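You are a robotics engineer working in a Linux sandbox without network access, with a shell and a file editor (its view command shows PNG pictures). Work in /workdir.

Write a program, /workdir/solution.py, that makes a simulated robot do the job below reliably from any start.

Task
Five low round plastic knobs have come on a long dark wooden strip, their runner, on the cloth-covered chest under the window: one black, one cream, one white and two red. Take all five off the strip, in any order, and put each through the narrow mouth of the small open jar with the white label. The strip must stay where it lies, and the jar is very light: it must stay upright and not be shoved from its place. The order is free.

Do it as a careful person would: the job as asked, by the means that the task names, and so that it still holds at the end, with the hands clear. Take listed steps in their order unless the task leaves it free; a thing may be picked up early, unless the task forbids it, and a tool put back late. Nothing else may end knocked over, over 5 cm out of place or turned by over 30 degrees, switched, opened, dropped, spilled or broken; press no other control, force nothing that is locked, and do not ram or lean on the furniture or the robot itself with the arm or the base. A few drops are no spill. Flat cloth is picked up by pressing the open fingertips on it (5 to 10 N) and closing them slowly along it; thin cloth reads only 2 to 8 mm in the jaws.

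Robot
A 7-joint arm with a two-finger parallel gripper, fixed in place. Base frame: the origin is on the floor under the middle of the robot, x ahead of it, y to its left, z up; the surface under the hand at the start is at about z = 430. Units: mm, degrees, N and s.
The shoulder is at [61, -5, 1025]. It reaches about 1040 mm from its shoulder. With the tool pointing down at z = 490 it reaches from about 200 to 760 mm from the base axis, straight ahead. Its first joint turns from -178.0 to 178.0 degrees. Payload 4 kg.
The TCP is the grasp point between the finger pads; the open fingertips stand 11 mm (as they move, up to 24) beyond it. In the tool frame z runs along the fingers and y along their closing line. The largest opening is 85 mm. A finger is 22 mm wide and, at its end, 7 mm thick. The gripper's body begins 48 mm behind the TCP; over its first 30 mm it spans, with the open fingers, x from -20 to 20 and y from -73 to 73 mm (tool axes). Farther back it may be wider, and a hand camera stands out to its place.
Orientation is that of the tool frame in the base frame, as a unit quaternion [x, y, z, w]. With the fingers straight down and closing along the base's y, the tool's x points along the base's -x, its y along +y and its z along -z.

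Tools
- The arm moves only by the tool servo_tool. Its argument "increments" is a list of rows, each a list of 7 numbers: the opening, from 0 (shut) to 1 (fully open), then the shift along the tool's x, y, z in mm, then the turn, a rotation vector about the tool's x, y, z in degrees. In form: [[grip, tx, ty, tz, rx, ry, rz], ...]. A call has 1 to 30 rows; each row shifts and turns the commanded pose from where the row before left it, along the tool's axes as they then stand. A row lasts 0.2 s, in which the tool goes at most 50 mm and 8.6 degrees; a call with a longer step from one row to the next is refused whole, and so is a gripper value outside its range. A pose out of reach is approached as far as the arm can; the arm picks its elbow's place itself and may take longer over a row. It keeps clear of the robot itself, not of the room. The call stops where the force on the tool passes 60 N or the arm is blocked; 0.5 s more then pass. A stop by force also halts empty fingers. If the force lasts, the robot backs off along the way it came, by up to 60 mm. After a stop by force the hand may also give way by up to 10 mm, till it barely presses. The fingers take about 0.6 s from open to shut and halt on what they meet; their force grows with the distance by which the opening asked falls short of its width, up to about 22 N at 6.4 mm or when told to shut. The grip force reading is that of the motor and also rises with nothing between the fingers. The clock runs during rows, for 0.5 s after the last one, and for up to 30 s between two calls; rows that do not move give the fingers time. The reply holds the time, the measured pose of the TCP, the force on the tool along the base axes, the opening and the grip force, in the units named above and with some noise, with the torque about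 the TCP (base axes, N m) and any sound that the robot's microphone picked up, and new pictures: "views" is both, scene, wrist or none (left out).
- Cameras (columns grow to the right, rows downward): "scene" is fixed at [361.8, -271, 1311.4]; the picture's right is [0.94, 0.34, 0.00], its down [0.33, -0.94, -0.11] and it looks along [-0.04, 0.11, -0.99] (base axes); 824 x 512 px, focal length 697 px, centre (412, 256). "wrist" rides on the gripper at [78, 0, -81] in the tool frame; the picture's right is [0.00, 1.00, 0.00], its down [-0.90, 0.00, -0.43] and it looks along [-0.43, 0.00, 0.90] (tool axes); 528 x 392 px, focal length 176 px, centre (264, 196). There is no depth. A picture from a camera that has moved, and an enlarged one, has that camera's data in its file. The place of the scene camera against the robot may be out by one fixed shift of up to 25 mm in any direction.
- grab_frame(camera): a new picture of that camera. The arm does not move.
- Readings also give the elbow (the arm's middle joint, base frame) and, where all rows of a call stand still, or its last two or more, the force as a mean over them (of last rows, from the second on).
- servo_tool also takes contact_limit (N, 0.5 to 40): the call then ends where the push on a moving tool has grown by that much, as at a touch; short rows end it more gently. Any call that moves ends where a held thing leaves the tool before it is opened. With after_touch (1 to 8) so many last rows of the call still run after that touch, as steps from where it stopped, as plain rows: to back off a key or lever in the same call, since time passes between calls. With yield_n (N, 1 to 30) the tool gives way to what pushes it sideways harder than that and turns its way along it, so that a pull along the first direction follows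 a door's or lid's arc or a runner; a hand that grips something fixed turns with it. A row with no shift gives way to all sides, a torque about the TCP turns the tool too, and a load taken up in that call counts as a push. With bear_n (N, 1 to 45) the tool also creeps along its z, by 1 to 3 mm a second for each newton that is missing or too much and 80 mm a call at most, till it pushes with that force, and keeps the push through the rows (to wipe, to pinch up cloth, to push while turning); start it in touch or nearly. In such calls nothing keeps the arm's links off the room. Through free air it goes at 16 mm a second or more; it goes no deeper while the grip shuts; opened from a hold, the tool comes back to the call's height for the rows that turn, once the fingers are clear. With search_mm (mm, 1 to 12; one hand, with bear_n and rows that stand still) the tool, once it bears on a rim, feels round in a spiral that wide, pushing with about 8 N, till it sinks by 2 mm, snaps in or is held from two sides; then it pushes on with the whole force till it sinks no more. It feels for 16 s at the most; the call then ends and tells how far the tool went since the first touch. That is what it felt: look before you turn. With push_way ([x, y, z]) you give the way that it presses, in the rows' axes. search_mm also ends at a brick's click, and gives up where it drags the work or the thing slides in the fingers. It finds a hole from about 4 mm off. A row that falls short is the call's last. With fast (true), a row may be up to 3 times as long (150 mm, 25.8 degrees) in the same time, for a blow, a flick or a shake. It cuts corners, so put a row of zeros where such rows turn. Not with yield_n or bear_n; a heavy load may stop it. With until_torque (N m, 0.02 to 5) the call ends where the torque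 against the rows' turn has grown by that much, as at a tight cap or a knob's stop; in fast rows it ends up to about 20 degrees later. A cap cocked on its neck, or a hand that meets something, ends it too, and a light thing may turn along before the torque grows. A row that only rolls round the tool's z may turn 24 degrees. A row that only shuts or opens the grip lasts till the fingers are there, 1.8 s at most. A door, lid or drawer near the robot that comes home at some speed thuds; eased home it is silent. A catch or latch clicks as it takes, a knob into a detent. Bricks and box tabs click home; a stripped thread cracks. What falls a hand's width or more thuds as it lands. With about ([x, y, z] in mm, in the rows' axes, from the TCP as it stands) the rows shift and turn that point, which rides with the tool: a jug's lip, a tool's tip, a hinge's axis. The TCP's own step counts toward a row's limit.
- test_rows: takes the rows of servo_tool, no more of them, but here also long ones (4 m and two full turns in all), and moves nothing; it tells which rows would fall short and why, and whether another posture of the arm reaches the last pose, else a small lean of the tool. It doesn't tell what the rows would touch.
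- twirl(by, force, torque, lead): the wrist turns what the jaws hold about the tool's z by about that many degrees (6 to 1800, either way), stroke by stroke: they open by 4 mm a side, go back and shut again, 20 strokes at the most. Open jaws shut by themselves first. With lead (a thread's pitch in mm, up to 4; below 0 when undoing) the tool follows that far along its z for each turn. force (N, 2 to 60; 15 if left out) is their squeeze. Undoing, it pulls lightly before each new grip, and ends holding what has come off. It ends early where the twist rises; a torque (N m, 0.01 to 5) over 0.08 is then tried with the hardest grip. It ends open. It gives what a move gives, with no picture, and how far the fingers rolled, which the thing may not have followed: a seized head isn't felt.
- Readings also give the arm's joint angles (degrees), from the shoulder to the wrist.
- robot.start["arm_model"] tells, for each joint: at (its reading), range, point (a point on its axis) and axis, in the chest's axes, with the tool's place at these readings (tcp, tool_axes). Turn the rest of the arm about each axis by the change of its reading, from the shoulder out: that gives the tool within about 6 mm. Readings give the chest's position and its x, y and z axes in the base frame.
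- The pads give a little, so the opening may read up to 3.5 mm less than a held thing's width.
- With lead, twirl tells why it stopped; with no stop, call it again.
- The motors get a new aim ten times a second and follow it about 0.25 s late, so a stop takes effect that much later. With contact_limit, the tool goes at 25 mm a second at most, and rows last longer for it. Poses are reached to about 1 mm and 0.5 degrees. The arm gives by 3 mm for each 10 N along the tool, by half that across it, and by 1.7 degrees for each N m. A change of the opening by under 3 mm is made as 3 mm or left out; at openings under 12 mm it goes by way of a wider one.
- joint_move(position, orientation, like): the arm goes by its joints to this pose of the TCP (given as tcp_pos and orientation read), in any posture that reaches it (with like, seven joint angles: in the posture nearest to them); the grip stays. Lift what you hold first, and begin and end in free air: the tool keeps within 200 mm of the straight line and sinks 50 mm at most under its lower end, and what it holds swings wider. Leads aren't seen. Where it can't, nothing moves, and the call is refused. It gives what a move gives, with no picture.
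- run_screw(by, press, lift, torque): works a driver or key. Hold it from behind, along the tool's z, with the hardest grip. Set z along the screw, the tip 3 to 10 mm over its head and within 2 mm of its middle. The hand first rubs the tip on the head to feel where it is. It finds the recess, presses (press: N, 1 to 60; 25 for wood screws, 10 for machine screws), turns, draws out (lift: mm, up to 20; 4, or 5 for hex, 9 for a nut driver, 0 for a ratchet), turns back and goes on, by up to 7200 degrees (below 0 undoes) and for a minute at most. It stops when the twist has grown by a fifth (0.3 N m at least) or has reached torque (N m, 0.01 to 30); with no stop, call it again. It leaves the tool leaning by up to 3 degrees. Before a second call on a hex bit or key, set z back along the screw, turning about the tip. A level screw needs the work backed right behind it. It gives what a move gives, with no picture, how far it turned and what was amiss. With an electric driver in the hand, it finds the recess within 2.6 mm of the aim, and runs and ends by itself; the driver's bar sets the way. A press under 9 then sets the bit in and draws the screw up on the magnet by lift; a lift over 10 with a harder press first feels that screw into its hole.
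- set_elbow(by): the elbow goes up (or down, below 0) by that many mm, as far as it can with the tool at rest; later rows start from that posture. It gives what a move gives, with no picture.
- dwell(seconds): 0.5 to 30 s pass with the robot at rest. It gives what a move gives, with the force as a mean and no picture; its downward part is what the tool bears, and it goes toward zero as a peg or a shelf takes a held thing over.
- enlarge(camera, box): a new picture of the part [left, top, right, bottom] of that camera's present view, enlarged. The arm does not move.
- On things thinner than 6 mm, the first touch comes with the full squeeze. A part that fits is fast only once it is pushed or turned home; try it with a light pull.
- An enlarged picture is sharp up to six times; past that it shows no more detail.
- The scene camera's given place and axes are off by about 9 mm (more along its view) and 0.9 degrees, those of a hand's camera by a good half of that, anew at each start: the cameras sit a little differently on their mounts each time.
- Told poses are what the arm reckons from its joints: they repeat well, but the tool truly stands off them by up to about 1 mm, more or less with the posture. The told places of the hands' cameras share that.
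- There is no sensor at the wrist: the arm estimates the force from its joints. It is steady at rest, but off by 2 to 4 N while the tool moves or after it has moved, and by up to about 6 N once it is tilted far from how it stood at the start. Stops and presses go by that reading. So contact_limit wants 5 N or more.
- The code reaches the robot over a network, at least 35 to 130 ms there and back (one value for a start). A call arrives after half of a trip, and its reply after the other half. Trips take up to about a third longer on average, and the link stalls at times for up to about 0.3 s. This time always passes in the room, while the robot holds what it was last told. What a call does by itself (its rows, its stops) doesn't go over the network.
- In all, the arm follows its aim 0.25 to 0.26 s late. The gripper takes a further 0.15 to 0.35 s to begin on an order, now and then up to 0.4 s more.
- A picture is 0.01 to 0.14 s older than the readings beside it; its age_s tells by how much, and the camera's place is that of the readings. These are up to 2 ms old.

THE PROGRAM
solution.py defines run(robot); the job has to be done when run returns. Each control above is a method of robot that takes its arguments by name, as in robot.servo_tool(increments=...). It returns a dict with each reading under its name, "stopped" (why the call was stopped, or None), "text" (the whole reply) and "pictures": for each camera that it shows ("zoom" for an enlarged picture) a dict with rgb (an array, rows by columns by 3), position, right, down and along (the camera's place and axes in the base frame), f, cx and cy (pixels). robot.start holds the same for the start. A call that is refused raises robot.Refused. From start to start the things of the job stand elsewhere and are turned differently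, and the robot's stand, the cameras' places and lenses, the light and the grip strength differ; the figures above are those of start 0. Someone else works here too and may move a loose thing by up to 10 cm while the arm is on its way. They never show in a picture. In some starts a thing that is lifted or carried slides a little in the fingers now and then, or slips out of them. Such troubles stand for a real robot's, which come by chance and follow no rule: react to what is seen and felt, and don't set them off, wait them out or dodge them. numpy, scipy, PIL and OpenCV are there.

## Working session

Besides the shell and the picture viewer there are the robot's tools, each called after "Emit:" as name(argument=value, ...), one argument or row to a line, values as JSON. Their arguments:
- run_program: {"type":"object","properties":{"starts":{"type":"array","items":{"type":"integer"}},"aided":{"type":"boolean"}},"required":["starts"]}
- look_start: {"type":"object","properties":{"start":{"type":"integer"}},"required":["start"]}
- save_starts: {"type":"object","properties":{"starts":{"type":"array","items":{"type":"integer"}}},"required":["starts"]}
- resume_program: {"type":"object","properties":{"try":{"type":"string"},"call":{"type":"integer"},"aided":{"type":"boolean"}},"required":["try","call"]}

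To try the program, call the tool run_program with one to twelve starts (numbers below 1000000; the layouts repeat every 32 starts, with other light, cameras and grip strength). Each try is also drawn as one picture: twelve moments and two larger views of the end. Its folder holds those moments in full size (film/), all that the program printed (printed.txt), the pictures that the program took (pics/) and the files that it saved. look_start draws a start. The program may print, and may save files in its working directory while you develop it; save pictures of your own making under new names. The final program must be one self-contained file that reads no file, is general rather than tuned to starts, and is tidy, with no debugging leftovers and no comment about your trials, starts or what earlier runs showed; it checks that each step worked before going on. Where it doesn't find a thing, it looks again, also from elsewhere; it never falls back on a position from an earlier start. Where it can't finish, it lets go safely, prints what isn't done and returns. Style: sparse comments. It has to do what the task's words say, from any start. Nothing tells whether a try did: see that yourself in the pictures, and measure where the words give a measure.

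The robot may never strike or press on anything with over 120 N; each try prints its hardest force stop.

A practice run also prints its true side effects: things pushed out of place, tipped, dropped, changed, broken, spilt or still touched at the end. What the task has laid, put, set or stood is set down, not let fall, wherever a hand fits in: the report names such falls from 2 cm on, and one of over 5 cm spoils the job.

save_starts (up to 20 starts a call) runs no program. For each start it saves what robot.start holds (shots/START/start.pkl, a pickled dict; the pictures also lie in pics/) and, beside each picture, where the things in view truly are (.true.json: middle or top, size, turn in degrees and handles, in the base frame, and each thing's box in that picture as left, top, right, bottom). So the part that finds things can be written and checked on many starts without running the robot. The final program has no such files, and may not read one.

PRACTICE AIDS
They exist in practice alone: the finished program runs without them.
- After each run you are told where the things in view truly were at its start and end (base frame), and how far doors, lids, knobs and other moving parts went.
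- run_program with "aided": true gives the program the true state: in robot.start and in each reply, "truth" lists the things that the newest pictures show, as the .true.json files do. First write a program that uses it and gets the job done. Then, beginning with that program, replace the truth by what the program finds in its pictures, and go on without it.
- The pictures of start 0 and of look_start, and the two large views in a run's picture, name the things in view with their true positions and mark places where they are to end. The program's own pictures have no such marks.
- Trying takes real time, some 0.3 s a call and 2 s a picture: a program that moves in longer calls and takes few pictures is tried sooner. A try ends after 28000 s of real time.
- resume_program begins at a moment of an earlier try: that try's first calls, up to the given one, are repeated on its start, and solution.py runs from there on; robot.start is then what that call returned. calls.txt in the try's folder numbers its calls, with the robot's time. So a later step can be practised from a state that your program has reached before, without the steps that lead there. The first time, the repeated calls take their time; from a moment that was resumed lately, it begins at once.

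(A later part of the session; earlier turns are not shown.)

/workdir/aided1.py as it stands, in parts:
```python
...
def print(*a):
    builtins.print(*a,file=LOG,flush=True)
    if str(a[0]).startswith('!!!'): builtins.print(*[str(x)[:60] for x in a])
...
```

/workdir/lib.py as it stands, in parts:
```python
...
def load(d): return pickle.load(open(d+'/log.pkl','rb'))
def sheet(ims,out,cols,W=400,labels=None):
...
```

```bash
cd /workdir; ls; ls runs | head -50; echo; cat aided1.py; echo ------; cat explore_base.py
```

```text
aided1.py
dbg.py
explore_base.py
lib.py
mont.py
padfit.py
pics
runs
shots
solution.py
start0
summ.py
tile.py
truecam.pkl
truecam.py
v
vis0.py
003_start0
004_start0
005_start1
005_start10
005_start11
005_start12
005_start2
005_start3
005_start4
005_start5
005_start6
005_start7
005_start8
005_start9
006_start5
007_start1
007_start11
007_start13
007_start14
007_start15
007_start16
007_start17
007_start18
008_start0
009_start0

import numpy as np, pickle
from scipy.spatial.transform import Rotation as Rot

import builtins
LOG=open('log.txt','w')
def print(*a):
    builtins.print(*a,file=LOG,flush=True)
    if str(a[0]).startswith('!!!'): builtins.print(*[str(x)[:60] for x in a])
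class Arm:
    def __init__(s, robot):
        s.r=robot; s.last=robot.start; s.grip=1.0
        s.p=np.array(s.last['tcp_pos']); s.R=Rot.from_quat(s.last['orientation']); s.log=[]
    def go(s,p,R=None,grip=None,views='none',step=30,wait=0,**kw):
        p=np.array(p,float)
        R=s.R if R is None else R
        if grip is not None: s.grip=grip/85
        p0=s.p; R0=s.R
        rv=(R0.inv()*R).as_rotvec(degrees=True)
        n=max(1,int(np.ceil(max(np.linalg.norm(p-p0)/step,np.linalg.norm(rv)/8))))
        rows=[];Rc=R0
        for i in range(n):
            rows.append([s.grip,*Rc.inv().apply((p-p0)/n),*(rv/n)])
            Rc=Rc*Rot.from_rotvec(rv/n,degrees=True)
        rows+=[[s.grip,0,0,0,0,0,0]]*wait
        rows=[[float(x) for x in r] for r in rows]
        s.last=s.r.servo_tool(increments=rows,views=views,**kw)
        s.R=R; s.p=p
        if s.last['stopped']:
            s.p=np.array(s.last['tcp_pos']); s.R=Rot.from_quat(s.last['orientation'])
        e=np.array(s.last['tcp_pos'])-p
        er=(Rot.from_quat(s.last['orientation'])*R.inv()).as_rotvec(degrees=True)
        print('go',np.round(p,1),'t',s.last['t'],'err',np.round(e,1),np.round(er,1),'gap',s.last['finger_gap'],'F',s.last['contact_force'],s.last['stopped'] or '',[l for l in s.last['text'].split('\n') if 'sound' in l or 'hear' in l] or '')
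        return s.last
    def jaws(s,mm,n=3,views='none'):
        s.grip=mm/85
        s.last=s.r.servo_tool(increments=[[s.grip,0,0,0,0,0,0]]*n,views=views)
        print('jaws',mm,s.last['finger_gap'],s.last['grip_force'],[l for l in s.last['text'].split('\n') if 'sound' in l or 'hear' in l] or '')
    def snap(s,tag,cam='wrist',box=None):
        r=s.r.enlarge(camera=cam,box=box) if box else s.r.grab_frame(camera=cam)
        pic=r['pictures']['zoom' if box else cam]
        s.log.append(dict(tag=tag,pic=pic,truth=r.get('truth'),tcp=r.get('tcp_pos',s.last['tcp_pos']),q=r.get('orientation',s.last['orientation']),gap=r.get('finger_gap',s.last['finger_gap'])))
        return r
    def save(s):
        pickle.dump(s.log,open('log.pkl','wb'))
def down(yaw,tilt=0):
    return Rot.from_euler('z',yaw,degrees=True)*Rot.from_quat([0,1,0,0])*Rot.from_euler('y',tilt,degrees=True)
def things(r,name):
    ks=[np.array(t['centre']) for t in r['truth'] if t['name']==name]
    return list({tuple(k):k for k in ks}.values())
def run(robot):
    a=Arm(robot)
    try: job(robot,a)
    finally: a.save()
def job(robot,a):
    ks=things(robot.start,'spare knob'); jar=things(robot.start,'small jar')[0]
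    c=np.mean(ks,0); fw=np.array([.7071,-.7071,0])
    print('start',ks,jar)
    def upd(r):
        nonlocal jar
        j=things(r,'small jar')
        if j and np.linalg.norm(j[0]-jar)>1.5: print('!!! JAR MOVED',jar,j[0]); jar=j[0]
    a.go([c[0],c[1],max(a.p[2],760)],down(-45))
    a.go([c[0],c[1],640])
    r=a.snap('high',box=[132,70,396,266]); upd(r)
    a.go([*(c+40*fw)[:2],570])
    r=a.snap('open',box=[154,130,374,293]); upd(r)
    a.jaws(32)
    r=a.snap('survey',box=[154,80,374,243]); upd(r)
    for i in range(8):
        r=a.snap('wide'); upd(r)
        now=[k for k in things(r,'spare knob') if np.linalg.norm((k-jar)[:2])>30]
        print('knobs',[(t['centre'],t['tilt']) for t in r['truth'] if t['name']=='spare knob'])
        if not now: break
        k=min(now,key=lambda k:k[0])
        a.go([k[0],k[1],555],grip=32)
        a.go([k[0],k[1],500])
        r=a.snap('hover',box=[204,155,324,244]); upd(r)
        k2=min(things(r,'spare knob'),key=lambda q:np.linalg.norm(q-k))
        if np.linalg.norm(k2-k)>2: print('!!! KNOB MOVED',k,k2); a.go([*(c+40*fw)[:2],570]); continue
        a.go([k[0],k[1],k[2]+22],contact_limit=6)
        a.jaws(0)
        lost=False
        for p,st in(([k[0],k[1],490],10),([*(k+.4*(jar-k))[:2],565],25),([*(jar+10*fw)[:2],575],25)):
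            r=a.go(p,step=st)
            if r['finger_gap']<10 or r['stopped']: lost=True;break
        if lost:
            print('!!! LOST',i,r['stopped']); print(r['text']); a.jaws(32); a.go([*a.p[:2],570]); a.go([*(c+40*fw)[:2],570]); a.snap('lost',box=[154,80,374,243]); continue
        r=a.snap('jar',box=[194,140,334,244]); upd(r)
        print('held',[(t['centre'],t['tilt']) for t in r['truth'] if t['name']=='spare knob' and t['centre'][2]>500],a.last['tcp_pos'])
        a.go([*jar[:2],565])
        r=a.go([*jar[:2],543],contact_limit=6)
        if r['finger_gap']<10 or r['stopped']: print('!!! LOST2',i,r['stopped']); print(r['text'])
        a.jaws(24)
        a.go([*(jar+10*fw)[:2],575])
        if i%2==0: r=a.snap('after',box=[194,140,334,244]); upd(r)
        a.go([*(c+40*fw)[:2],570],grip=32)
------
import numpy as np, pickle
from scipy.spatial.transform import Rotation as Rot

class Arm:
    def __init__(s, robot):
        s.r=robot; s.last=robot.start; s.grip=1.0
        s.p=np.array(s.last['tcp_pos']); s.R=Rot.from_quat(s.last['orientation']); s.log=[]
    def go(s,p,R=None,grip=None,views='none',step=30,wait=0,**kw):
        p=np.array(p,float)
        R=s.R if R is None else R
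        if grip is not None: s.grip=grip/85
        p0=s.p; R0=s.R
        rv=(R0.inv()*R).as_rotvec(degrees=True)
        n=max(1,int(np.ceil(max(np.linalg.norm(p-p0)/step,np.linalg.norm(rv)/8))))
        rows=[];Rc=R0
        for i in range(n):
            rows.append([s.grip,*Rc.inv().apply((p-p0)/n),*(rv/n)])
            Rc=Rc*Rot.from_rotvec(rv/n,degrees=True)
        rows+=[[s.grip,0,0,0,0,0,0]]*wait
        rows=[[float(x) for x in r] for r in rows]
        s.last=s.r.servo_tool(increments=rows,views=views,**kw)
        s.R=R; s.p=p
        if s.last['stopped']:
            s.p=np.array(s.last['tcp_pos']); s.R=Rot.from_quat(s.last['orientation'])
        e=np.array(s.last['tcp_pos'])-p
        er=(Rot.from_quat(s.last['orientation'])*R.inv()).as_rotvec(degrees=True)
        print('go',np.round(p,1),'t',s.last['t'],'err',np.round(e,1),np.round(er,1),'gap',s.last['finger_gap'],'F',s.last['contact_force'],s.last['stopped'] or '',[l for l in s.last['text'].split('\n') if 'sound' in l or 'hear' in l] or '')
        return s.last
    def jaws(s,mm,n=3,views='none'):
        s.grip=mm/85
        s.last=s.r.servo_tool(increments=[[s.grip,0,0,0,0,0,0]]*n,views=views)
        print('jaws',mm,s.last['finger_gap'],s.last['grip_force'],[l for l in s.last['text'].split('\n') if 'sound' in l or 'hear' in l] or '')
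    def snap(s,tag,cam='wrist',box=None):
        r=s.r.enlarge(camera=cam,box=box) if box else s.r.grab_frame(camera=cam)
        pic=r['pictures']['zoom' if box else cam]
        s.log.append(dict(tag=tag,pic=pic,truth=r.get('truth'),tcp=r.get('tcp_pos',s.last['tcp_pos']),q=r.get('orientation',s.last['orientation']),gap=r.get('finger_gap',s.last['finger_gap'])))
        return r
    def save(s):
        pickle.dump(s.log,open('log.pkl','wb'))
def down(yaw,tilt=0):
    return Rot.from_euler('z',yaw,degrees=True)*Rot.from_quat([0,1,0,0])*Rot.from_euler('y',tilt,degrees=True)
def things(r,name):
    ks=[np.array(t['centre']) for t in r['truth'] if t['name']==name]
    return list({tuple(k):k for k in ks}.values())
```

```bash
cd /workdir; cat vis0.py; echo ------; cat lib.py; echo -----; cat padfit.py; echo -----; cat truecam.py; echo ----; cat tile.py
```

```text
import numpy as np, cv2
from scipy.spatial.transform import Rotation as Rot
from scipy.optimize import least_squares
from scipy.ndimage import map_coordinates
class View:
    def __init__(s,pic,fix=np.zeros(6)):
        s.pic=pic; s.rgb=pic['rgb']; s.f=pic['f']; s.c=np.array([pic['cx'],pic['cy']])-.5
        s.set(fix)
        s.L=cv2.GaussianBlur(np.log(s.rgb.astype(np.float32)+10),(0,0),0.8)
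    def set(s,fix):
        A=np.array([s.pic[k] for k in('right','down','along')],float)
        s.pos=np.array(s.pic['position'])+fix[:3]@A
        s.A=Rot.from_rotvec(fix[3:],degrees=True).as_matrix()@A
        return s
    def project(s,P):
        q=(P-s.pos)@s.A.T
        return s.f*q[...,:2]/q[...,2:]+s.c
    def edges(s,P,T,reach,sign=0):
        u=s.project(P); t=s.project(P+.01*T)-u; t/=np.linalg.norm(t,axis=1)[:,None]
        n=np.c_[t[:,1],-t[:,0]]
        d=np.arange(-reach,reach+.1,.25)
        def samp(o):
            q=u[:,None]+n[:,None]*(d+o)[None,:,None]
            return np.stack([map_coordinates(s.L[...,c],[q[...,1],q[...,0]],order=1,mode='nearest') for c in range(3)],-1)
        g=samp(.75)-samp(-.75)
        m=np.linalg.norm(g,axis=-1) if sign==0 else sign*g.sum(-1)
        i=m.argmax(1); ok=(i>0)&(i<len(d)-1)&(u>3).all(1)&(u<np.array(s.rgb.shape[1::-1])-4).all(1)&(m.max(1)>.04)
        return u+n*d[i][:,None],n,ok
def circle(c,r,n=48):
    a=np.linspace(0,2*np.pi,n,endpoint=False)
    return np.array(c)+r*np.c_[np.cos(a),np.sin(a),0*a],np.c_[-np.sin(a),np.cos(a),0*a]
def seg(a,b,n):
    a=np.array(a,float);b=np.array(b,float);t=np.linspace(.1,.9,n)[:,None]
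    return a+(b-a)*t,np.tile((b-a)/np.linalg.norm(b-a),(n,1))
def toolpose(e): return np.array(e['tcp']),Rot.from_quat(e['q']).as_matrix()
def tipz(g): return 11+np.sqrt(57.5**2-(g/2-5.7)**2)-44
def plan(v,centre,half,z,res):
    n=int(half*res); g=np.arange(-n,n+1)/res
    X,Y=np.meshgrid(centre[0]+g,centre[1]+g)
    u=v.project(np.dstack([X,Y,np.full_like(X,z)])).astype(np.float32)
    im=cv2.remap(v.L,u[...,0],u[...,1],cv2.INTER_LINEAR,borderMode=cv2.BORDER_REPLICATE)
    ok=(u>2).all(-1)&(u<np.array(v.rgb.shape[1::-1])-3).all(-1)
    return im,ok,X,Y
def field(im,ok,res,g0=.04):
    im=cv2.GaussianBlur(im,(0,0),.5*res)
    gx=cv2.Sobel(im,-1,1,0)*res/8; gy=cv2.Sobel(im,-1,0,1)*res/8
    a=(gx*gx-gy*gy).sum(-1); b=(2*gx*gy).sum(-1); m=(gx*gx+gy*gy).sum(-1)+g0**2*3
    return a/m*ok,b/m*ok
def rings(v,centre,half,z,radii,res=2):
    im,ok,X,Y=plan(v,centre,half,z,res); a,b=field(im,ok,res)
    n=int((max(radii)+3)*res); y,x=np.mgrid[-n:n+1,-n:n+1]/res; r=np.hypot(x,y); ph=np.arctan2(y,x)
    w=sum(np.exp(-.5*((r-q)/.5)**2) for q in radii); w/=w.sum()
    S=cv2.filter2D(a.astype(np.float32),-1,w*np.cos(2*ph),borderType=0)+cv2.filter2D(b.astype(np.float32),-1,w*np.sin(2*ph),borderType=0)
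    pk=(S==cv2.dilate(S,np.ones((int(15*res),)*2)))&(S>.1)
    o=sorted(zip(S[pk],X[pk],Y[pk]),reverse=True)
    return np.array(o)
------
import pickle,glob,numpy as np,cv2
def load(d): return pickle.load(open(d+'/log.pkl','rb'))
def sheet(ims,out,cols,W=400,labels=None):
    o=[]
    for i,im in enumerate(ims):
        im=np.ascontiguousarray(np.clip(im,0,255).astype(np.uint8))
        if im.ndim==2: im=np.dstack([im]*3)
        im=im[:,:,::-1]; s=W/im.shape[1]
        im=cv2.resize(im,(W,int(im.shape[0]*s)),interpolation=cv2.INTER_AREA if s<1 else cv2.INTER_CUBIC)
        if labels: cv2.putText(im,str(labels[i]),(4,14),0,0.45,(0,255,0),1)
        o.append(im)
    H=max(i.shape[0] for i in o); o=[np.pad(i,((0,H-i.shape[0]),(0,0),(0,0))) for i in o]
    while len(o)%cols: o.append(np.zeros_like(o[0]))
    cv2.imwrite(out,np.vstack([np.hstack(o[i:i+cols]) for i in range(0,len(o),cols)]))
-----
from lib import *; from vis0 import *
tc=pickle.load(open('truecam.pkl','rb'))
for d in list(tc)[::2]:
    L=load(d); row=[]
    for tag in ('open','hover','jar'):
        e=[x for x in L if x['tag']==tag][0]; p,R=toolpose(e); v=View(e['pic'],tc[d]); g=e['gap']; tz=tipz(g)
        def prof(P): 
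            u=v.project(p+P@R.T); ok=(u>2).all(-1)&(u<[525,389]).all(-1)
            val=map_coordinates(v.L[...,0],[u[...,1],u[...,0]],order=1); val[~ok]=np.nan
            return np.nanmedian(val,0)
        ys=np.arange(-2,11,.05); zs=tz-np.linspace(8,20,12); o=[]
        for s in (-1,1):
            P=np.stack(np.broadcast_arrays(11.,s*(g/2+ys)[None],zs[:,None]),-1); gr=np.nan_to_num(np.gradient(prof(P)))
            b=ys[gr.argmin()]; m=(ys>b-6.2)&(ys<b-4); a=ys[m][gr[m].argmax()] if m.any() else np.nan; o.append((a,b))
        zz=np.arange(-45,5,.05); t=[]
        for s,(a,b) in zip((-1,1),o):
            P=np.stack(np.broadcast_arrays(11.,s*(g/2+np.linspace(a+1,b-1,5))[:,None],tz+zz[None]),-1); gr=np.nan_to_num(np.gradient(prof(P)))
            t.append((zz[zz>-6][np.abs(gr[zz>-6]).argmax()],zz[zz<-30][gr[zz<-30].argmax()]))
        row.append('%s g%.1f a %.2f b %.2f off %.2f tip %.2f base %.1f'%(tag[0],g,*np.mean(o,0),(o[1][1]-o[0][1])/2,*np.mean(t,0)))
    print(d[-7:],' | '.join(row))
-----
from lib import *; from vis0 import *
import sys
out={}
def fitcirc(v,c,r,sign=0):
    P,T=circle(c,r); return P,v.edges(P,T,3,sign)
for d in sorted(glob.glob('runs/00[57]*')):
    L=load(d); tr=L[0]['truth']
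    ks=np.array(sorted([t['centre'] for t in tr if t['name']=='spare knob'])); c=ks.mean(0)
    ks=c+np.arange(-2,3)[:,None]*48*np.array([1,1,0])/2**.5; ks[:,2]=443
    jar=np.array([t['centre'] for t in tr if t['name']=='small jar'][0]); jar[2]=516
    obs=[]
    for e in L[:6]:
        if e['tag']=='wide': continue
        v=View(e['pic'])
        if e['tag'] in('high','survey','hover'):
            o=rings(v,c,130,443,[12.3],3)
            for k in ks:
                q=[x for x in o if np.hypot(*(x[1:]-k[:2]))<16 and x[0]>.5]
                if q: obs.append((v,k,v.project(np.r_[q[0][1:],443])))
        if e['tag'] in('high','open','jar'):
            best=max(((rings(v,jar,50,z,[21.5,24.4])[0],z) for z in range(488,516,3)),key=lambda t:t[0][0])
            obs.append((v,jar.copy(),v.project(np.r_[best[0][1:],best[1]])))
    def res(x): return np.r_[np.concatenate([(v.set(x[:6]).project(P+[0,0,-18*(P[2]>500)])-u)/v.f*np.linalg.norm(P-v.pos) for v,P,u in obs])/.4,x[3:6]/.5]
    r=least_squares(res,np.zeros(7),loss='soft_l1'); out[d]=r.x[:6]; z=498
    print(d,len(obs),r.x.round(2),np.abs(r.fun[:-3]*.4).max().round(2))
pickle.dump(out,open('truecam.pkl','wb'))
----
import sys,cv2,numpy as np
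out=sys.argv[1]; cols=int(sys.argv[2]); W=int(sys.argv[3])
ims=[]
for f in sys.argv[4:]:
    im=cv2.imread(f); s=W/im.shape[1]; im=cv2.resize(im,None,fx=s,fy=s,interpolation=cv2.INTER_AREA if s<1 else cv2.INTER_CUBIC)
    cv2.putText(im,'/'.join(f.split('/')[-3::2])[:-4],(5,15),0,0.5,(0,255,0),1); ims.append(im)
H=max(i.shape[0] for i in ims)
ims=[np.pad(i,((0,H-i.shape[0]),(0,W-i.shape[1]),(0,0))) for i in ims]
while len(ims)%cols: ims.append(np.zeros_like(ims[0]))
cv2.imwrite(out,np.vstack([np.hstack(ims[i:i+cols]) for i in range(0,len(ims),cols)]))
```

View /workdir/start0/pics/000_scene.png

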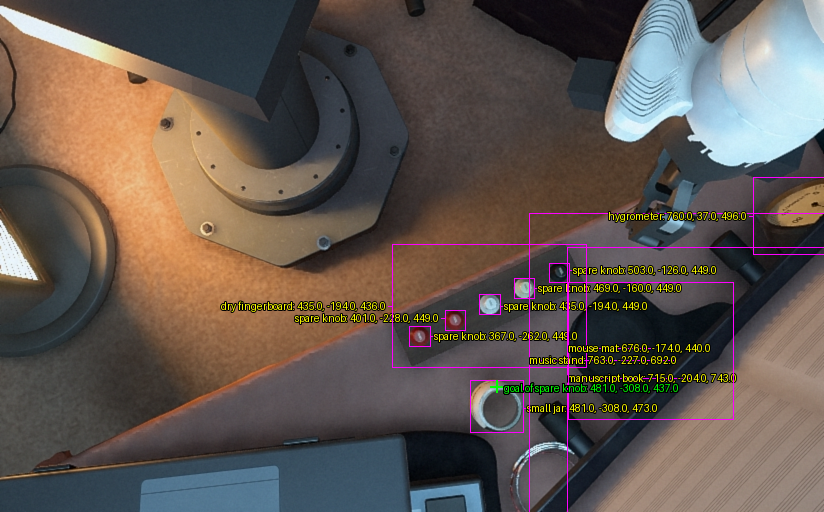

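```bash
cd /workdir; cat > t1.py <<'E'
from lib import *
L=load('runs/007_start13')
ims=[];lab=[]
for t in ('high','open','survey','wide','hover','jar'):
    e=[x for x in L if x['tag']==t][0]; ims.append(e['pic']['rgb']); lab.append(t)
sheet(ims,'v/a.png',3,528,lab)
print(L[0]['pic'].keys(), L[0]['truth'][:3])
S=pickle.load(open('shots/3/start.pkl','rb')); print(S.keys())
E
python t1.py; cat shots/3/pics/000_scene.true.json | head -60
```

```text
dict_keys(['position', 'right', 'down', 'along', 'f', 'cx', 'cy', 'age_s', 'rgb']) [{'name': 'spare knob', 'centre': [538.0, -162.0, 449.0], 'size': [25.0, 25.0, 15.0], 'yaw': -45.0, 'tilt': 0, 'foot_top_z': [442.0, 457.0]}, {'name': 'small jar', 'centre': [517.0, -343.0, 473.0], 'size': [58.0, 58.0, 86.0], 'yaw': -134.0, 'tilt': 0, 'foot_top_z': [430.0, 516.0]}, {'name': 'spare knob', 'centre': [504.0, -196.0, 449.0], 'size': [25.0, 25.0, 15.0], 'yaw': -45.0, 'tilt': 0, 'foot_top_z': [442.0, 457.0]}]
dict_keys(['stopped', 'text', 't', 'tcp_pos', 'orientation', 'contact_force', 'wrist_torque', 'finger_gap', 'grip_force', 'joint angles', 'elbow', 'chest position', 'chest axes', 'pictures', 'arm_model'])
{"time_s": 0.0, "things": [{"name": "spare knob", "centre": [538.0, -162.0, 449.0], "size": [25.0, 25.0, 15.0], "yaw": -45.0, "tilt": 0, "foot_top_z": [442.0, 457.0], "box": [378, 201, 396, 219]}, {"name": "small jar", "centre": [517.0, -343.0, 473.0], "size": [58.0, 58.0, 86.0], "yaw": -134.0, "tilt": 0, "foot_top_z": [430.0, 516.0], "box": [497, 213, 548, 273]}, {"name": "spare knob", "centre": [504.0, -196.0, 449.0], "size": [25.0, 25.0, 15.0], "yaw": -45.0, "tilt": 0, "foot_top_z": [442.0, 457.0], "box": [397, 228, 416, 246]}, {"name": "spare knob", "centre": [470.0, -230.0, 449.0], "size": [25.0, 25.0, 15.0], "yaw": -45.0,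 "tilt": 0, "foot_top_z": [442.0, 457.0], "box": [418, 257, 437, 275]}, {"name": "spare knob", "centre": [436.0, -264.0, 449.0], "size": [25.0, 25.0, 15.0], "yaw": -45.0, "tilt": 0, "foot_top_z": [442.0, 457.0], "box": [439, 286, 459, 305]}, {"name": "spare knob", "centre": [402.0, -298.0, 449.0], "size": [25.0, 25.0, 15.0], "yaw": -45.0, "tilt": 0, "foot_top_z": [442.0, 457.0], "box": [461, 316, 481, 336]}, {"name": "manuscript book", "centre": [750.0, -239.0, 743.0], "size": [532.0, 10.0, 336.0], "yaw": -116.0, "tilt": 20, "foot_top_z": [583.0, 903.0], "box": [368, 0, 758, 167]}, {"name": "dry fingerboard", "centre": [470.0, -230.0, 436.0], "size": [240.0, 60.0, 12.0], "yaw": -135.0, "tilt": 0, "foot_top_z": [430.0, 442.0], "box": [359, 186, 501, 357]}, {"name": "music stand", "centre": [799.0, -263.0, 692.0], "size": [554.0, 337.0, 524.0], "yaw": -116.0, "tilt": 0, "foot_top_z": [430.0, 955.0], "box": [328, 0, 773, 212]}]}
```

View /workdir/v/a.png

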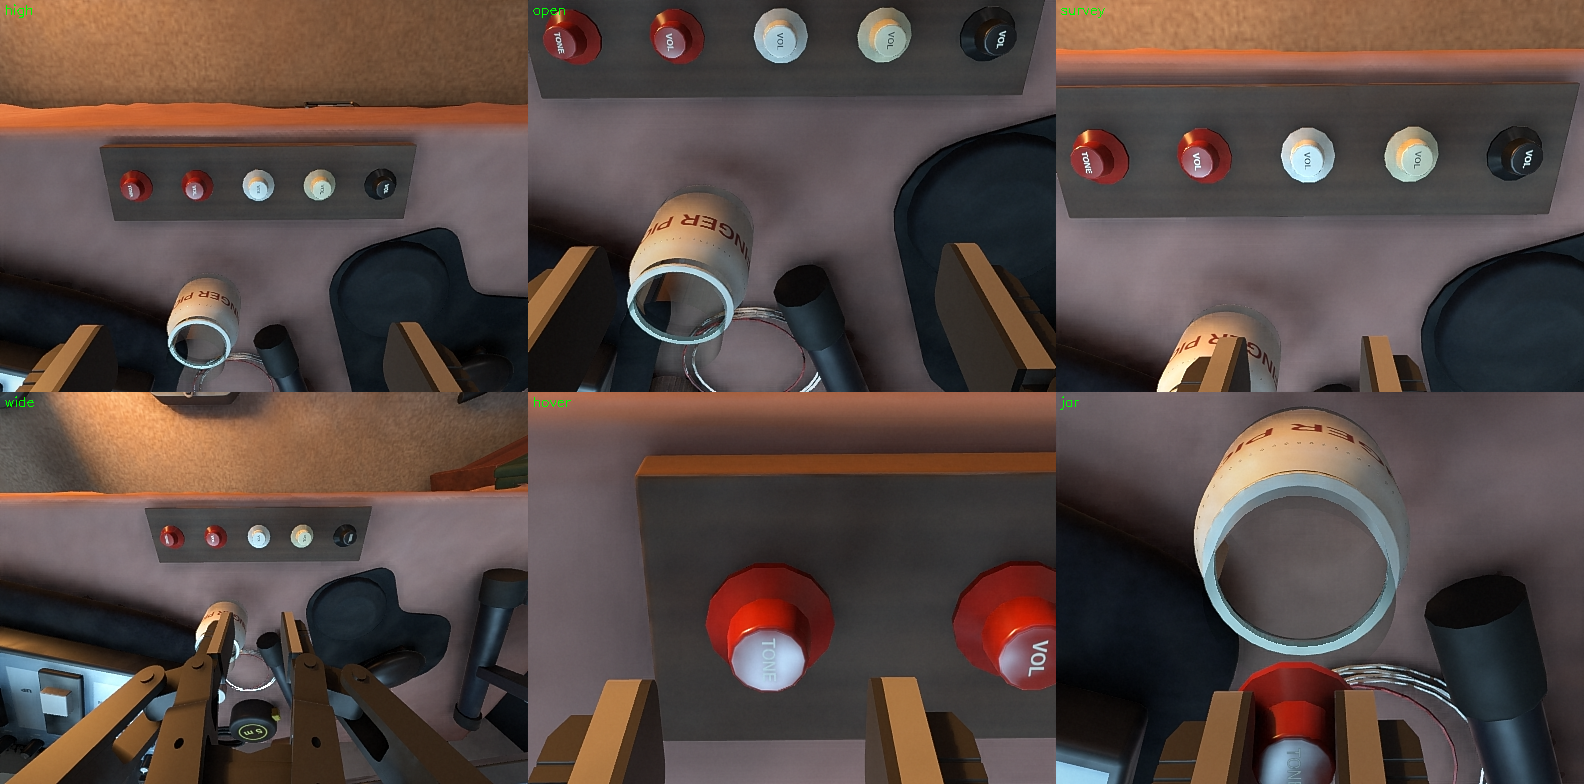

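```bash
cd /workdir; cat > vis1.py <<'E'
import numpy as np, cv2
from scipy.spatial.transform import Rotation as Rot
from scipy.optimize import least_squares
SKIRT_R, CAP_R, KNOB_H = 12.3, 7.3, 15.0
RING_R=(21.5,24.4)
class View:
    def __init__(self, pic, fix=np.zeros(6)):
        self.pic = pic
        self.centre = np.array([pic["cx"], pic["cy"]]) - 0.5
        self.log = cv2.GaussianBlur(np.log(pic["rgb"].astype(np.float32) + 10), (0, 0), 0.8)
        self.mount(fix)

    def mount(self, fix):
        axes = np.array([self.pic[k] for k in ("right", "down", "along")], float)
        self.pos = np.array(self.pic["position"]) + fix[:3] @ axes
        self.axes = Rot.from_rotvec(fix[3:], degrees=True).as_matrix() @ axes
        return self

    def project(self, points):
        q = (points - self.pos) @ self.axes.T
        return self.pic["f"] * q[..., :2] / np.maximum(q[..., 2:], 1e-3) + self.centre

    def ground(self, pixel, z):
        ray = np.r_[(pixel - self.centre) / self.pic["f"], 1] @ self.axes
        return self.pos + ray * (z - self.pos[2]) / ray[2]

    def plan(self, centre, half, z, res):
        steps = np.arange(-int(half * res), int(half * res) + 1) / res
        x, y = np.meshgrid(centre[0] + steps, centre[1] + steps)
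        u = self.project(np.dstack([x, y, np.full_like(x, z)])).astype(np.float32)
        image = cv2.remap(self.log, u[..., 0], u[..., 1], cv2.INTER_LINEAR, borderMode=cv2.BORDER_REPLICATE)
        return image, (u > 2).all(-1) & (u < np.array(self.log.shape[1::-1]) - 3).all(-1)

    def ring_map(self, centre, half, z, radii, res):
        image, seen = self.plan(centre, half, z, res)
        blur = max(0.5 * res, 0.7)
        image = cv2.GaussianBlur(image, (0, 0), blur)
        gx, gy = (cv2.Sobel(image, -1, *d) * res / 8 for d in ((1, 0), (0, 1)))
        norm = seen / ((gx * gx + gy * gy).sum(-1) + 0.005)
        n = int((max(radii) + 3) * res)
        y, x = np.mgrid[-n:n + 1, -n:n + 1]
        weight = sum(np.exp(-0.5 * ((np.hypot(x, y) - r * res) / blur) ** 2) for r in radii)
        kernel = weight / weight.sum() * np.exp(2j * np.arctan2(y, x))
        parts = (((gx * gx - gy * gy).sum(-1), kernel.real), ((2 * gx * gy).sum(-1), kernel.imag))
        return sum(cv2.filter2D((f * norm).astype(np.float32), -1, k, borderType=0) for f, k in parts)

    def colour(self, point, radius):
        a = np.linspace(0, 2 * np.pi, 24, endpoint=False)
        u = self.project(point + radius * np.c_[np.cos(a), np.sin(a), 0 * a]).astype(np.float32)
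        return np.median(cv2.remap(self.log, u[None, :, 0], u[None, :, 1], cv2.INTER_LINEAR, borderMode=cv2.BORDER_REPLICATE)[0], 0)

def peaks(score, centre, z, res, least):
    n=int(15*res)|1
    top = (score == cv2.dilate(score, np.ones((n, n)))) & (score > least)
    top[[0,-1]]=top[:,[0,-1]]=False
    found = []
    for i, j in zip(*np.nonzero(top)):
        shift = [(a - c) / (2 * (a - 2 * b + c) - 1e-9) for a, b, c in (score[i, j - 1:j + 2], score[i - 1:i + 2, j])]
        xy = centre[:2] + (np.array([j, i]) + shift - len(score) // 2) / res
        found.append((float(score[i, j]), np.r_[xy, z]))
    return sorted(found, key=lambda f: -f[0])
E
cat > t2.py <<'E'
from vis1 import *; from lib import *; import json,time
for s in range(32):
    S=pickle.load(open(f'shots/{s}/start.pkl','rb')); T=json.load(open(f'shots/{s}/pics/000_scene.true.json'))['things']
    ks=np.array(sorted(t['centre'] for t in T if t['name']=='spare knob')); jar=[t['centre'] for t in T if t['name']=='small jar']
    v=View(S['pictures']['scene']); c=v.ground(v.centre,443)
    t0=time.time()
    P=peaks(v.ring_map(c,500,443,[SKIRT_R],1),c,443,1,.1)
    tr=[];fa=[]
    for sc,p in P[:30]:
        d=np.linalg.norm((ks-p)[:,:2],axis=1)
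        (tr if d.min()<30 else fa).append((sc,p))
    J=peaks(v.ring_map(c,500,498,RING_R,1),c,498,1,.1)
    print(s,len(ks),'f%d'%v.pic['f'],'true',[round(x[0],2) for x in tr[:6]],'false',[round(x[0],2) for x in fa[:3]],'jar',[(round(a,2),int(np.linalg.norm((p-jar[0])[:2])) if jar else None) for a,p in J[:3]],round(time.time()-t0,1))
E
python t2.py
```

```text
0 5 f696 true [0.95, 0.93, 0.91, 0.84, 0.83] false [0.58, 0.5, 0.46] jar [(0.73, 9), (0.42, 361), (0.36, 96)] 0.6
1 5 f703 true [0.94, 0.94, 0.83, 0.82, 0.81] false [0.45, 0.44, 0.41] jar [(0.75, 23), (0.68, 156), (0.5, 304)] 0.5
2 5 f703 true [0.95, 0.94, 0.92, 0.82, 0.79] false [0.76, 0.57, 0.53] jar [(0.83, 9), (0.46, 148), (0.42, 114)] 0.5
3 5 f687 true [0.95, 0.93, 0.84, 0.83, 0.83] false [0.48, 0.46, 0.46] jar [(0.72, 28), (0.68, 111), (0.5, 248)] 0.5
4 5 f703 true [0.95, 0.93, 0.9, 0.81, 0.77] false [0.73, 0.48, 0.48] jar [(0.84, 13), (0.46, 136), (0.46, 168)] 0.5
5 5 f596 true [0.95, 0.93, 0.93, 0.83, 0.83] false [0.56, 0.53, 0.51] jar [(0.67, 5), (0.47, 325), (0.46, 299)] 0.5
6 5 f635 true [0.95, 0.93, 0.84, 0.83, 0.8, 0.34] false [0.46, 0.45, 0.44] jar [(0.71, 3), (0.67, 134), (0.48, 281)] 0.5
7 5 f703 true [0.95, 0.95, 0.77, 0.77, 0.76] false [0.47, 0.45, 0.45] jar [(0.85, 17), (0.35, 201), (0.34, 112)] 0.5
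8 5 f703 true [0.95, 0.95, 0.91, 0.83, 0.81] false [0.72, 0.55, 0.53] jar [(0.82, 14), (0.45, 140), (0.44, 555)] 0.6
9 5 f703 true [0.96, 0.95, 0.84, 0.83, 0.82] false [0.54, 0.51, 0.48] jar [(0.66, 17), (0.62, 137), (0.48, 208)] 0.5
10 5 f703 true [0.94, 0.93, 0.9, 0.82, 0.8] false [0.72, 0.52, 0.5] jar [(0.81, 15), (0.45, 134), (0.42, 327)] 0.5
11 5 f530 true [0.95, 0.94, 0.87, 0.77, 0.77] false [0.53, 0.52, 0.5] jar [(0.76, 26), (0.45, 675), (0.41, 813)] 0.5
12 5 f703 true [0.96, 0.95, 0.81, 0.8, 0.78, 0.3] false [0.56, 0.48, 0.41] jar [(0.86, 10), (0.36, 338), (0.34, 86)] 0.5
13 5 f703 true [0.93, 0.93, 0.84, 0.74, 0.72] false [0.71, 0.58, 0.54] jar [(0.81, 13), (0.45, 224), (0.44, 156)] 0.5
14 5 f662 true [0.93, 0.91, 0.9, 0.82, 0.82] false [0.51, 0.51, 0.48] jar [(0.74, 13), (0.44, 155), (0.41, 119)] 0.5
15 5 f703 true [0.95, 0.94, 0.8, 0.71, 0.7, 0.34] false [0.61, 0.55, 0.54] jar [(0.87, 7), (0.49, 222), (0.35, 142)] 0.5
16 5 f703 true [0.94, 0.93, 0.87, 0.77, 0.74] false [0.53, 0.5, 0.49] jar [(0.83, 21), (0.44, 158), (0.33, 196)] 0.5
17 5 f531 true [0.94, 0.93, 0.86, 0.78, 0.78] false [0.66, 0.54, 0.51] jar [(0.64, 12), (0.6, 150), (0.45, 297)] 0.5
18 5 f703 true [0.94, 0.93, 0.79, 0.77, 0.77] false [0.6, 0.54, 0.54] jar [(0.85, 21), (0.46, 196), (0.36, 117)] 0.5
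19 5 f703 true [0.93, 0.93, 0.91, 0.85, 0.83] false [0.75, 0.56, 0.53] jar [(0.79, 15), (0.45, 148), (0.41, 326)] 0.5
20 5 f703 true [0.95, 0.94, 0.9, 0.79, 0.78] false [0.56, 0.47, 0.46] jar [(0.84, 11), (0.35, 71), (0.33, 473)] 0.5
21 5 f634 true [0.95, 0.95, 0.93, 0.85, 0.84] false [0.58, 0.54, 0.48] jar [(0.71, 9), (0.48, 326), (0.47, 513)] 0.5
22 5 f703 true [0.95, 0.95, 0.93, 0.83, 0.83] false [0.55, 0.53, 0.51] jar [(0.73, 24), (0.43, 122), (0.4, 211)] 0.5
23 5 f622 true [0.95, 0.93, 0.93, 0.8, 0.8] false [0.58, 0.52, 0.47] jar [(0.78, 22), (0.41, 425), (0.4, 417)] 0.5
24 5 f703 true [0.96, 0.94, 0.81, 0.79, 0.78] false [0.53, 0.45, 0.41] jar [(0.87, 16), (0.4, 199), (0.38, 110)] 0.5
25 5 f633 true [0.95, 0.93, 0.91, 0.76, 0.75] false [0.71, 0.56, 0.54] jar [(0.79, 8), (0.45, 325), (0.43, 148)] 0.5
26 5 f691 true [0.93, 0.92, 0.92, 0.83, 0.82] false [0.46, 0.46, 0.45] jar [(0.73, 17), (0.43, 134), (0.39, 431)] 0.5
27 5 f703 true [0.95, 0.94, 0.9, 0.81, 0.8] false [0.59, 0.52, 0.49] jar [(0.83, 10), (0.44, 150), (0.36, 132)] 0.5
28 5 f668 true [0.95, 0.93, 0.9, 0.84, 0.81] false [0.71, 0.6, 0.57] jar [(0.77, 13), (0.48, 142), (0.45, 420)] 0.5
29 5 f650 true [0.95, 0.94, 0.92, 0.85, 0.84] false [0.52, 0.39, 0.39] jar [(0.76, 16), (0.37, 500), (0.37, 124)] 0.5
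30 5 f703 true [0.95, 0.93, 0.9, 0.81, 0.79] false [0.56, 0.55, 0.5] jar [(0.82, 14), (0.45, 164), (0.36, 278)] 0.5
31 5 f703 true [0.94, 0.94, 0.87, 0.74, 0.73] false [0.7, 0.58, 0.53] jar [(0.86, 6), (0.42, 156), (0.38, 322)] 0.5
```

```bash
cd /workdir; cat > t3.py <<'E'
from vis1 import *; from lib import *
tc=pickle.load(open('truecam.pkl','rb'))
S=pickle.load(open('shots/3/start.pkl','rb')); print([ (j['range']) for j in S['arm_model']['joints']] if 'joints' in S['arm_model'] else S['arm_model'])
print([(round(pickle.load(open(f'shots/{s}/start.pkl','rb'))['pictures']['wrist']['f']),round(pickle.load(open(f'shots/{s}/start.pkl','rb'))['joint angles'][6])) for s in range(32)])
for d in sorted(tc)[::3]:
    L=load(d)
    for tag in('high','hover'):
        e=[x for x in L if x['tag']==tag][0]; v=View(e['pic'],tc[d])
        ks=np.array(sorted(t['centre'] for t in e['truth'] if t['name']=='spare knob')); c=ks.mean(0) if tag=='high' else np.array(e['tcp'])
        h=170 if tag=='high' else 45; res=2 if tag=='high' else 3
        a=v.ring_map(c,h,443,[SKIRT_R],res); b=v.ring_map(c,h,457,[CAP_R],res)
        out=[]
        for m in (a,.65*a+.35*b):
            P=peaks(m,c,443,res,.1); tr=[];fa=[]
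            for sc,p in P[:12]:
                (tr if np.linalg.norm((ks-p)[:,:2],axis=1).min()<4 else fa).append(round(sc,2))
            out.append((tr,fa[:2]))
        print(d[-7:],tag,out)
E
python t3.py
```

```text
{'at': [26.25, 37.08, 41.58, 118.22, -39.2, 39.22, -138.73], 'range': [[-175.0, 175.0], [-126.0, 126.0], [-175.0, 175.0], [2.0, 145.0], [-175.0, 175.0], [-117.0, 117.0], [-175.0, 175.0]], 'point': [[60.0, 0.0, -128.4], [62.4, -4.8, 0.0], [179.0, 45.6, 167.8], [293.6, 107.5, 333.1], [393.5, 26.1, 169.1], [443.9, -18.0, 87.1], [443.9, -18.0, -80.4]], 'axis': [[0.0, 0.0, 1.0], [-0.4424, 0.8968, 0.0], [-0.5407, -0.2667, -0.7978], [0.1439, 0.9051, -0.4001], [-0.4746, 0.4179, 0.7747], [0.6603, 0.751, -0.0006], [0.0004, 0.0005, 1.0]], 'slides': [False, False, False, False, False, False, False], 'tcp': [443.9, -18.0, -222.4], 'tool_axes': [[-1.0, 0.001, 0.0004], [0.001, 1.0, -0.0005], [-0.0004, -0.0005, -1.0]]}
[(176, -136), (176, -98), (176, -103), (176, -139), (176, -132), (176, -139), (176, -138), (176, -135), (176, -119), (176, -134), (176, -102), (176, 139), (176, 140), (176, -119), (176, -142), (176, -137), (176, -109), (176, 138), (176, -118), (176, -118), (176, -101), (176, -140), (176, -112), (176, -131), (176, -136), (176, -103), (176, -139), (176, -122), (176, -124), (176, 134), (176, -134), (176, -103)]
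_start1 high [([0.95, 0.95, 0.9, 0.88, 0.84], [0.6, 0.56]), ([0.89, 0.88, 0.88, 0.82, 0.81], [0.33, 0.29])]
_start1 hover [([0.74, 0.44], [0.34, 0.23]), ([0.72, 0.41], [0.31, 0.19])]
start12 high [([0.96, 0.95, 0.87, 0.86, 0.83], [0.59, 0.52]), ([0.88, 0.88, 0.87, 0.8, 0.79], [0.33, 0.3])]
start12 hover [([0.66, 0.46], [0.37, 0.27]), ([0.7, 0.42], [0.3, 0.2])]
_start4 high [([0.96, 0.95, 0.88, 0.87, 0.83], [0.56, 0.54]), ([0.89, 0.88, 0.88, 0.82, 0.79], [0.32, 0.32])]
_start4 hover [([0.68, 0.45], [0.35, 0.27]), ([0.7, 0.39], [0.29, 0.2])]
_start7 high [([0.95, 0.94, 0.88, 0.86, 0.83], [0.59, 0.41]), ([0.88, 0.88, 0.87, 0.81, 0.78], [0.31, 0.29])]
_start7 hover [([0.64, 0.5], [0.36, 0.25]), ([0.69, 0.5], [0.32, 0.21])]
_start1 high [([0.96, 0.95, 0.88, 0.87, 0.86], [0.58, 0.36]), ([0.89, 0.86, 0.86, 0.84, 0.79], [0.34, 0.29])]
_start1 hover [([0.73, 0.5], [0.33, 0.23]), ([0.72, 0.45], [0.31, 0.18])]
start14 high [([0.96, 0.96, 0.88, 0.86, 0.82], [0.6, 0.58]), ([0.89, 0.88, 0.87, 0.79, 0.79], [0.35, 0.33])]
start14 hover [([0.68, 0.47], [0.35, 0.24]), ([0.69, 0.47], [0.29, 0.2])]
start17 high [([0.97, 0.96, 0.88, 0.88, 0.82], [0.61, 0.56]), ([0.9, 0.9, 0.88, 0.81, 0.81], [0.35, 0.31])]
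start17 hover [([0.67, 0.48], [0.35, 0.23]), ([0.69, 0.49], [0.31, 0.19])]
```

```bash
cd /workdir; grep -h "joint" runs/007_start17/calls.txt | head -3; head -20 runs/007_start17/calls.txt | cut -c1-220; ls runs/007_start17 runs/007_start17/pics | head -30; cat runs/007_start17/pics/$(ls runs/007_start17/pics | grep json | sed -n 3p) | head -30
```

```text
1 3.0 s servo_tool
2 4.6 s servo_tool
3 4.8 s enlarge
4 6.1 s servo_tool
5 6.2 s enlarge
6 8.1 s servo_tool
7 8.2 s enlarge
8 8.3 s grab_frame
9 9.8 s servo_tool
10 10.8 s servo_tool
11 10.9 s enlarge
12 12.8 s servo_tool
13 14.4 s servo_tool
14 15.4 s servo_tool
15 16.9 s servo_tool
16 18.4 s servo_tool
17 18.6 s enlarge
18 19.4 s servo_tool
19 20.9 s servo_tool
20 22.5 s servo_tool
runs/007_start17:
calls.txt
film
film.png
log.pkl
log.txt
pics
printed.txt
solution.py

runs/007_start17/pics:
000_scene.json
000_scene.png
000_wrist.json
000_wrist.png
003_zoom.json
003_zoom.png
006_zoom.json
006_zoom.png
008_zoom.json
008_zoom.png
009_wrist.json
009_wrist.png
012_zoom.json
012_zoom.png
020_zoom.json
020_zoom.png
026_zoom.json
026_zoom.png
028_wrist.json
{"position": [416.2, -174.9, 720.9], "right": [0.706, 0.7083, -0.0003], "down": [0.6394, -0.6371, 0.4304], "along": [0.3046, -0.3041, -0.9027], "f": 351.6, "cx": 264.0, "cy": 252.0, "age_s": 0.023}
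```

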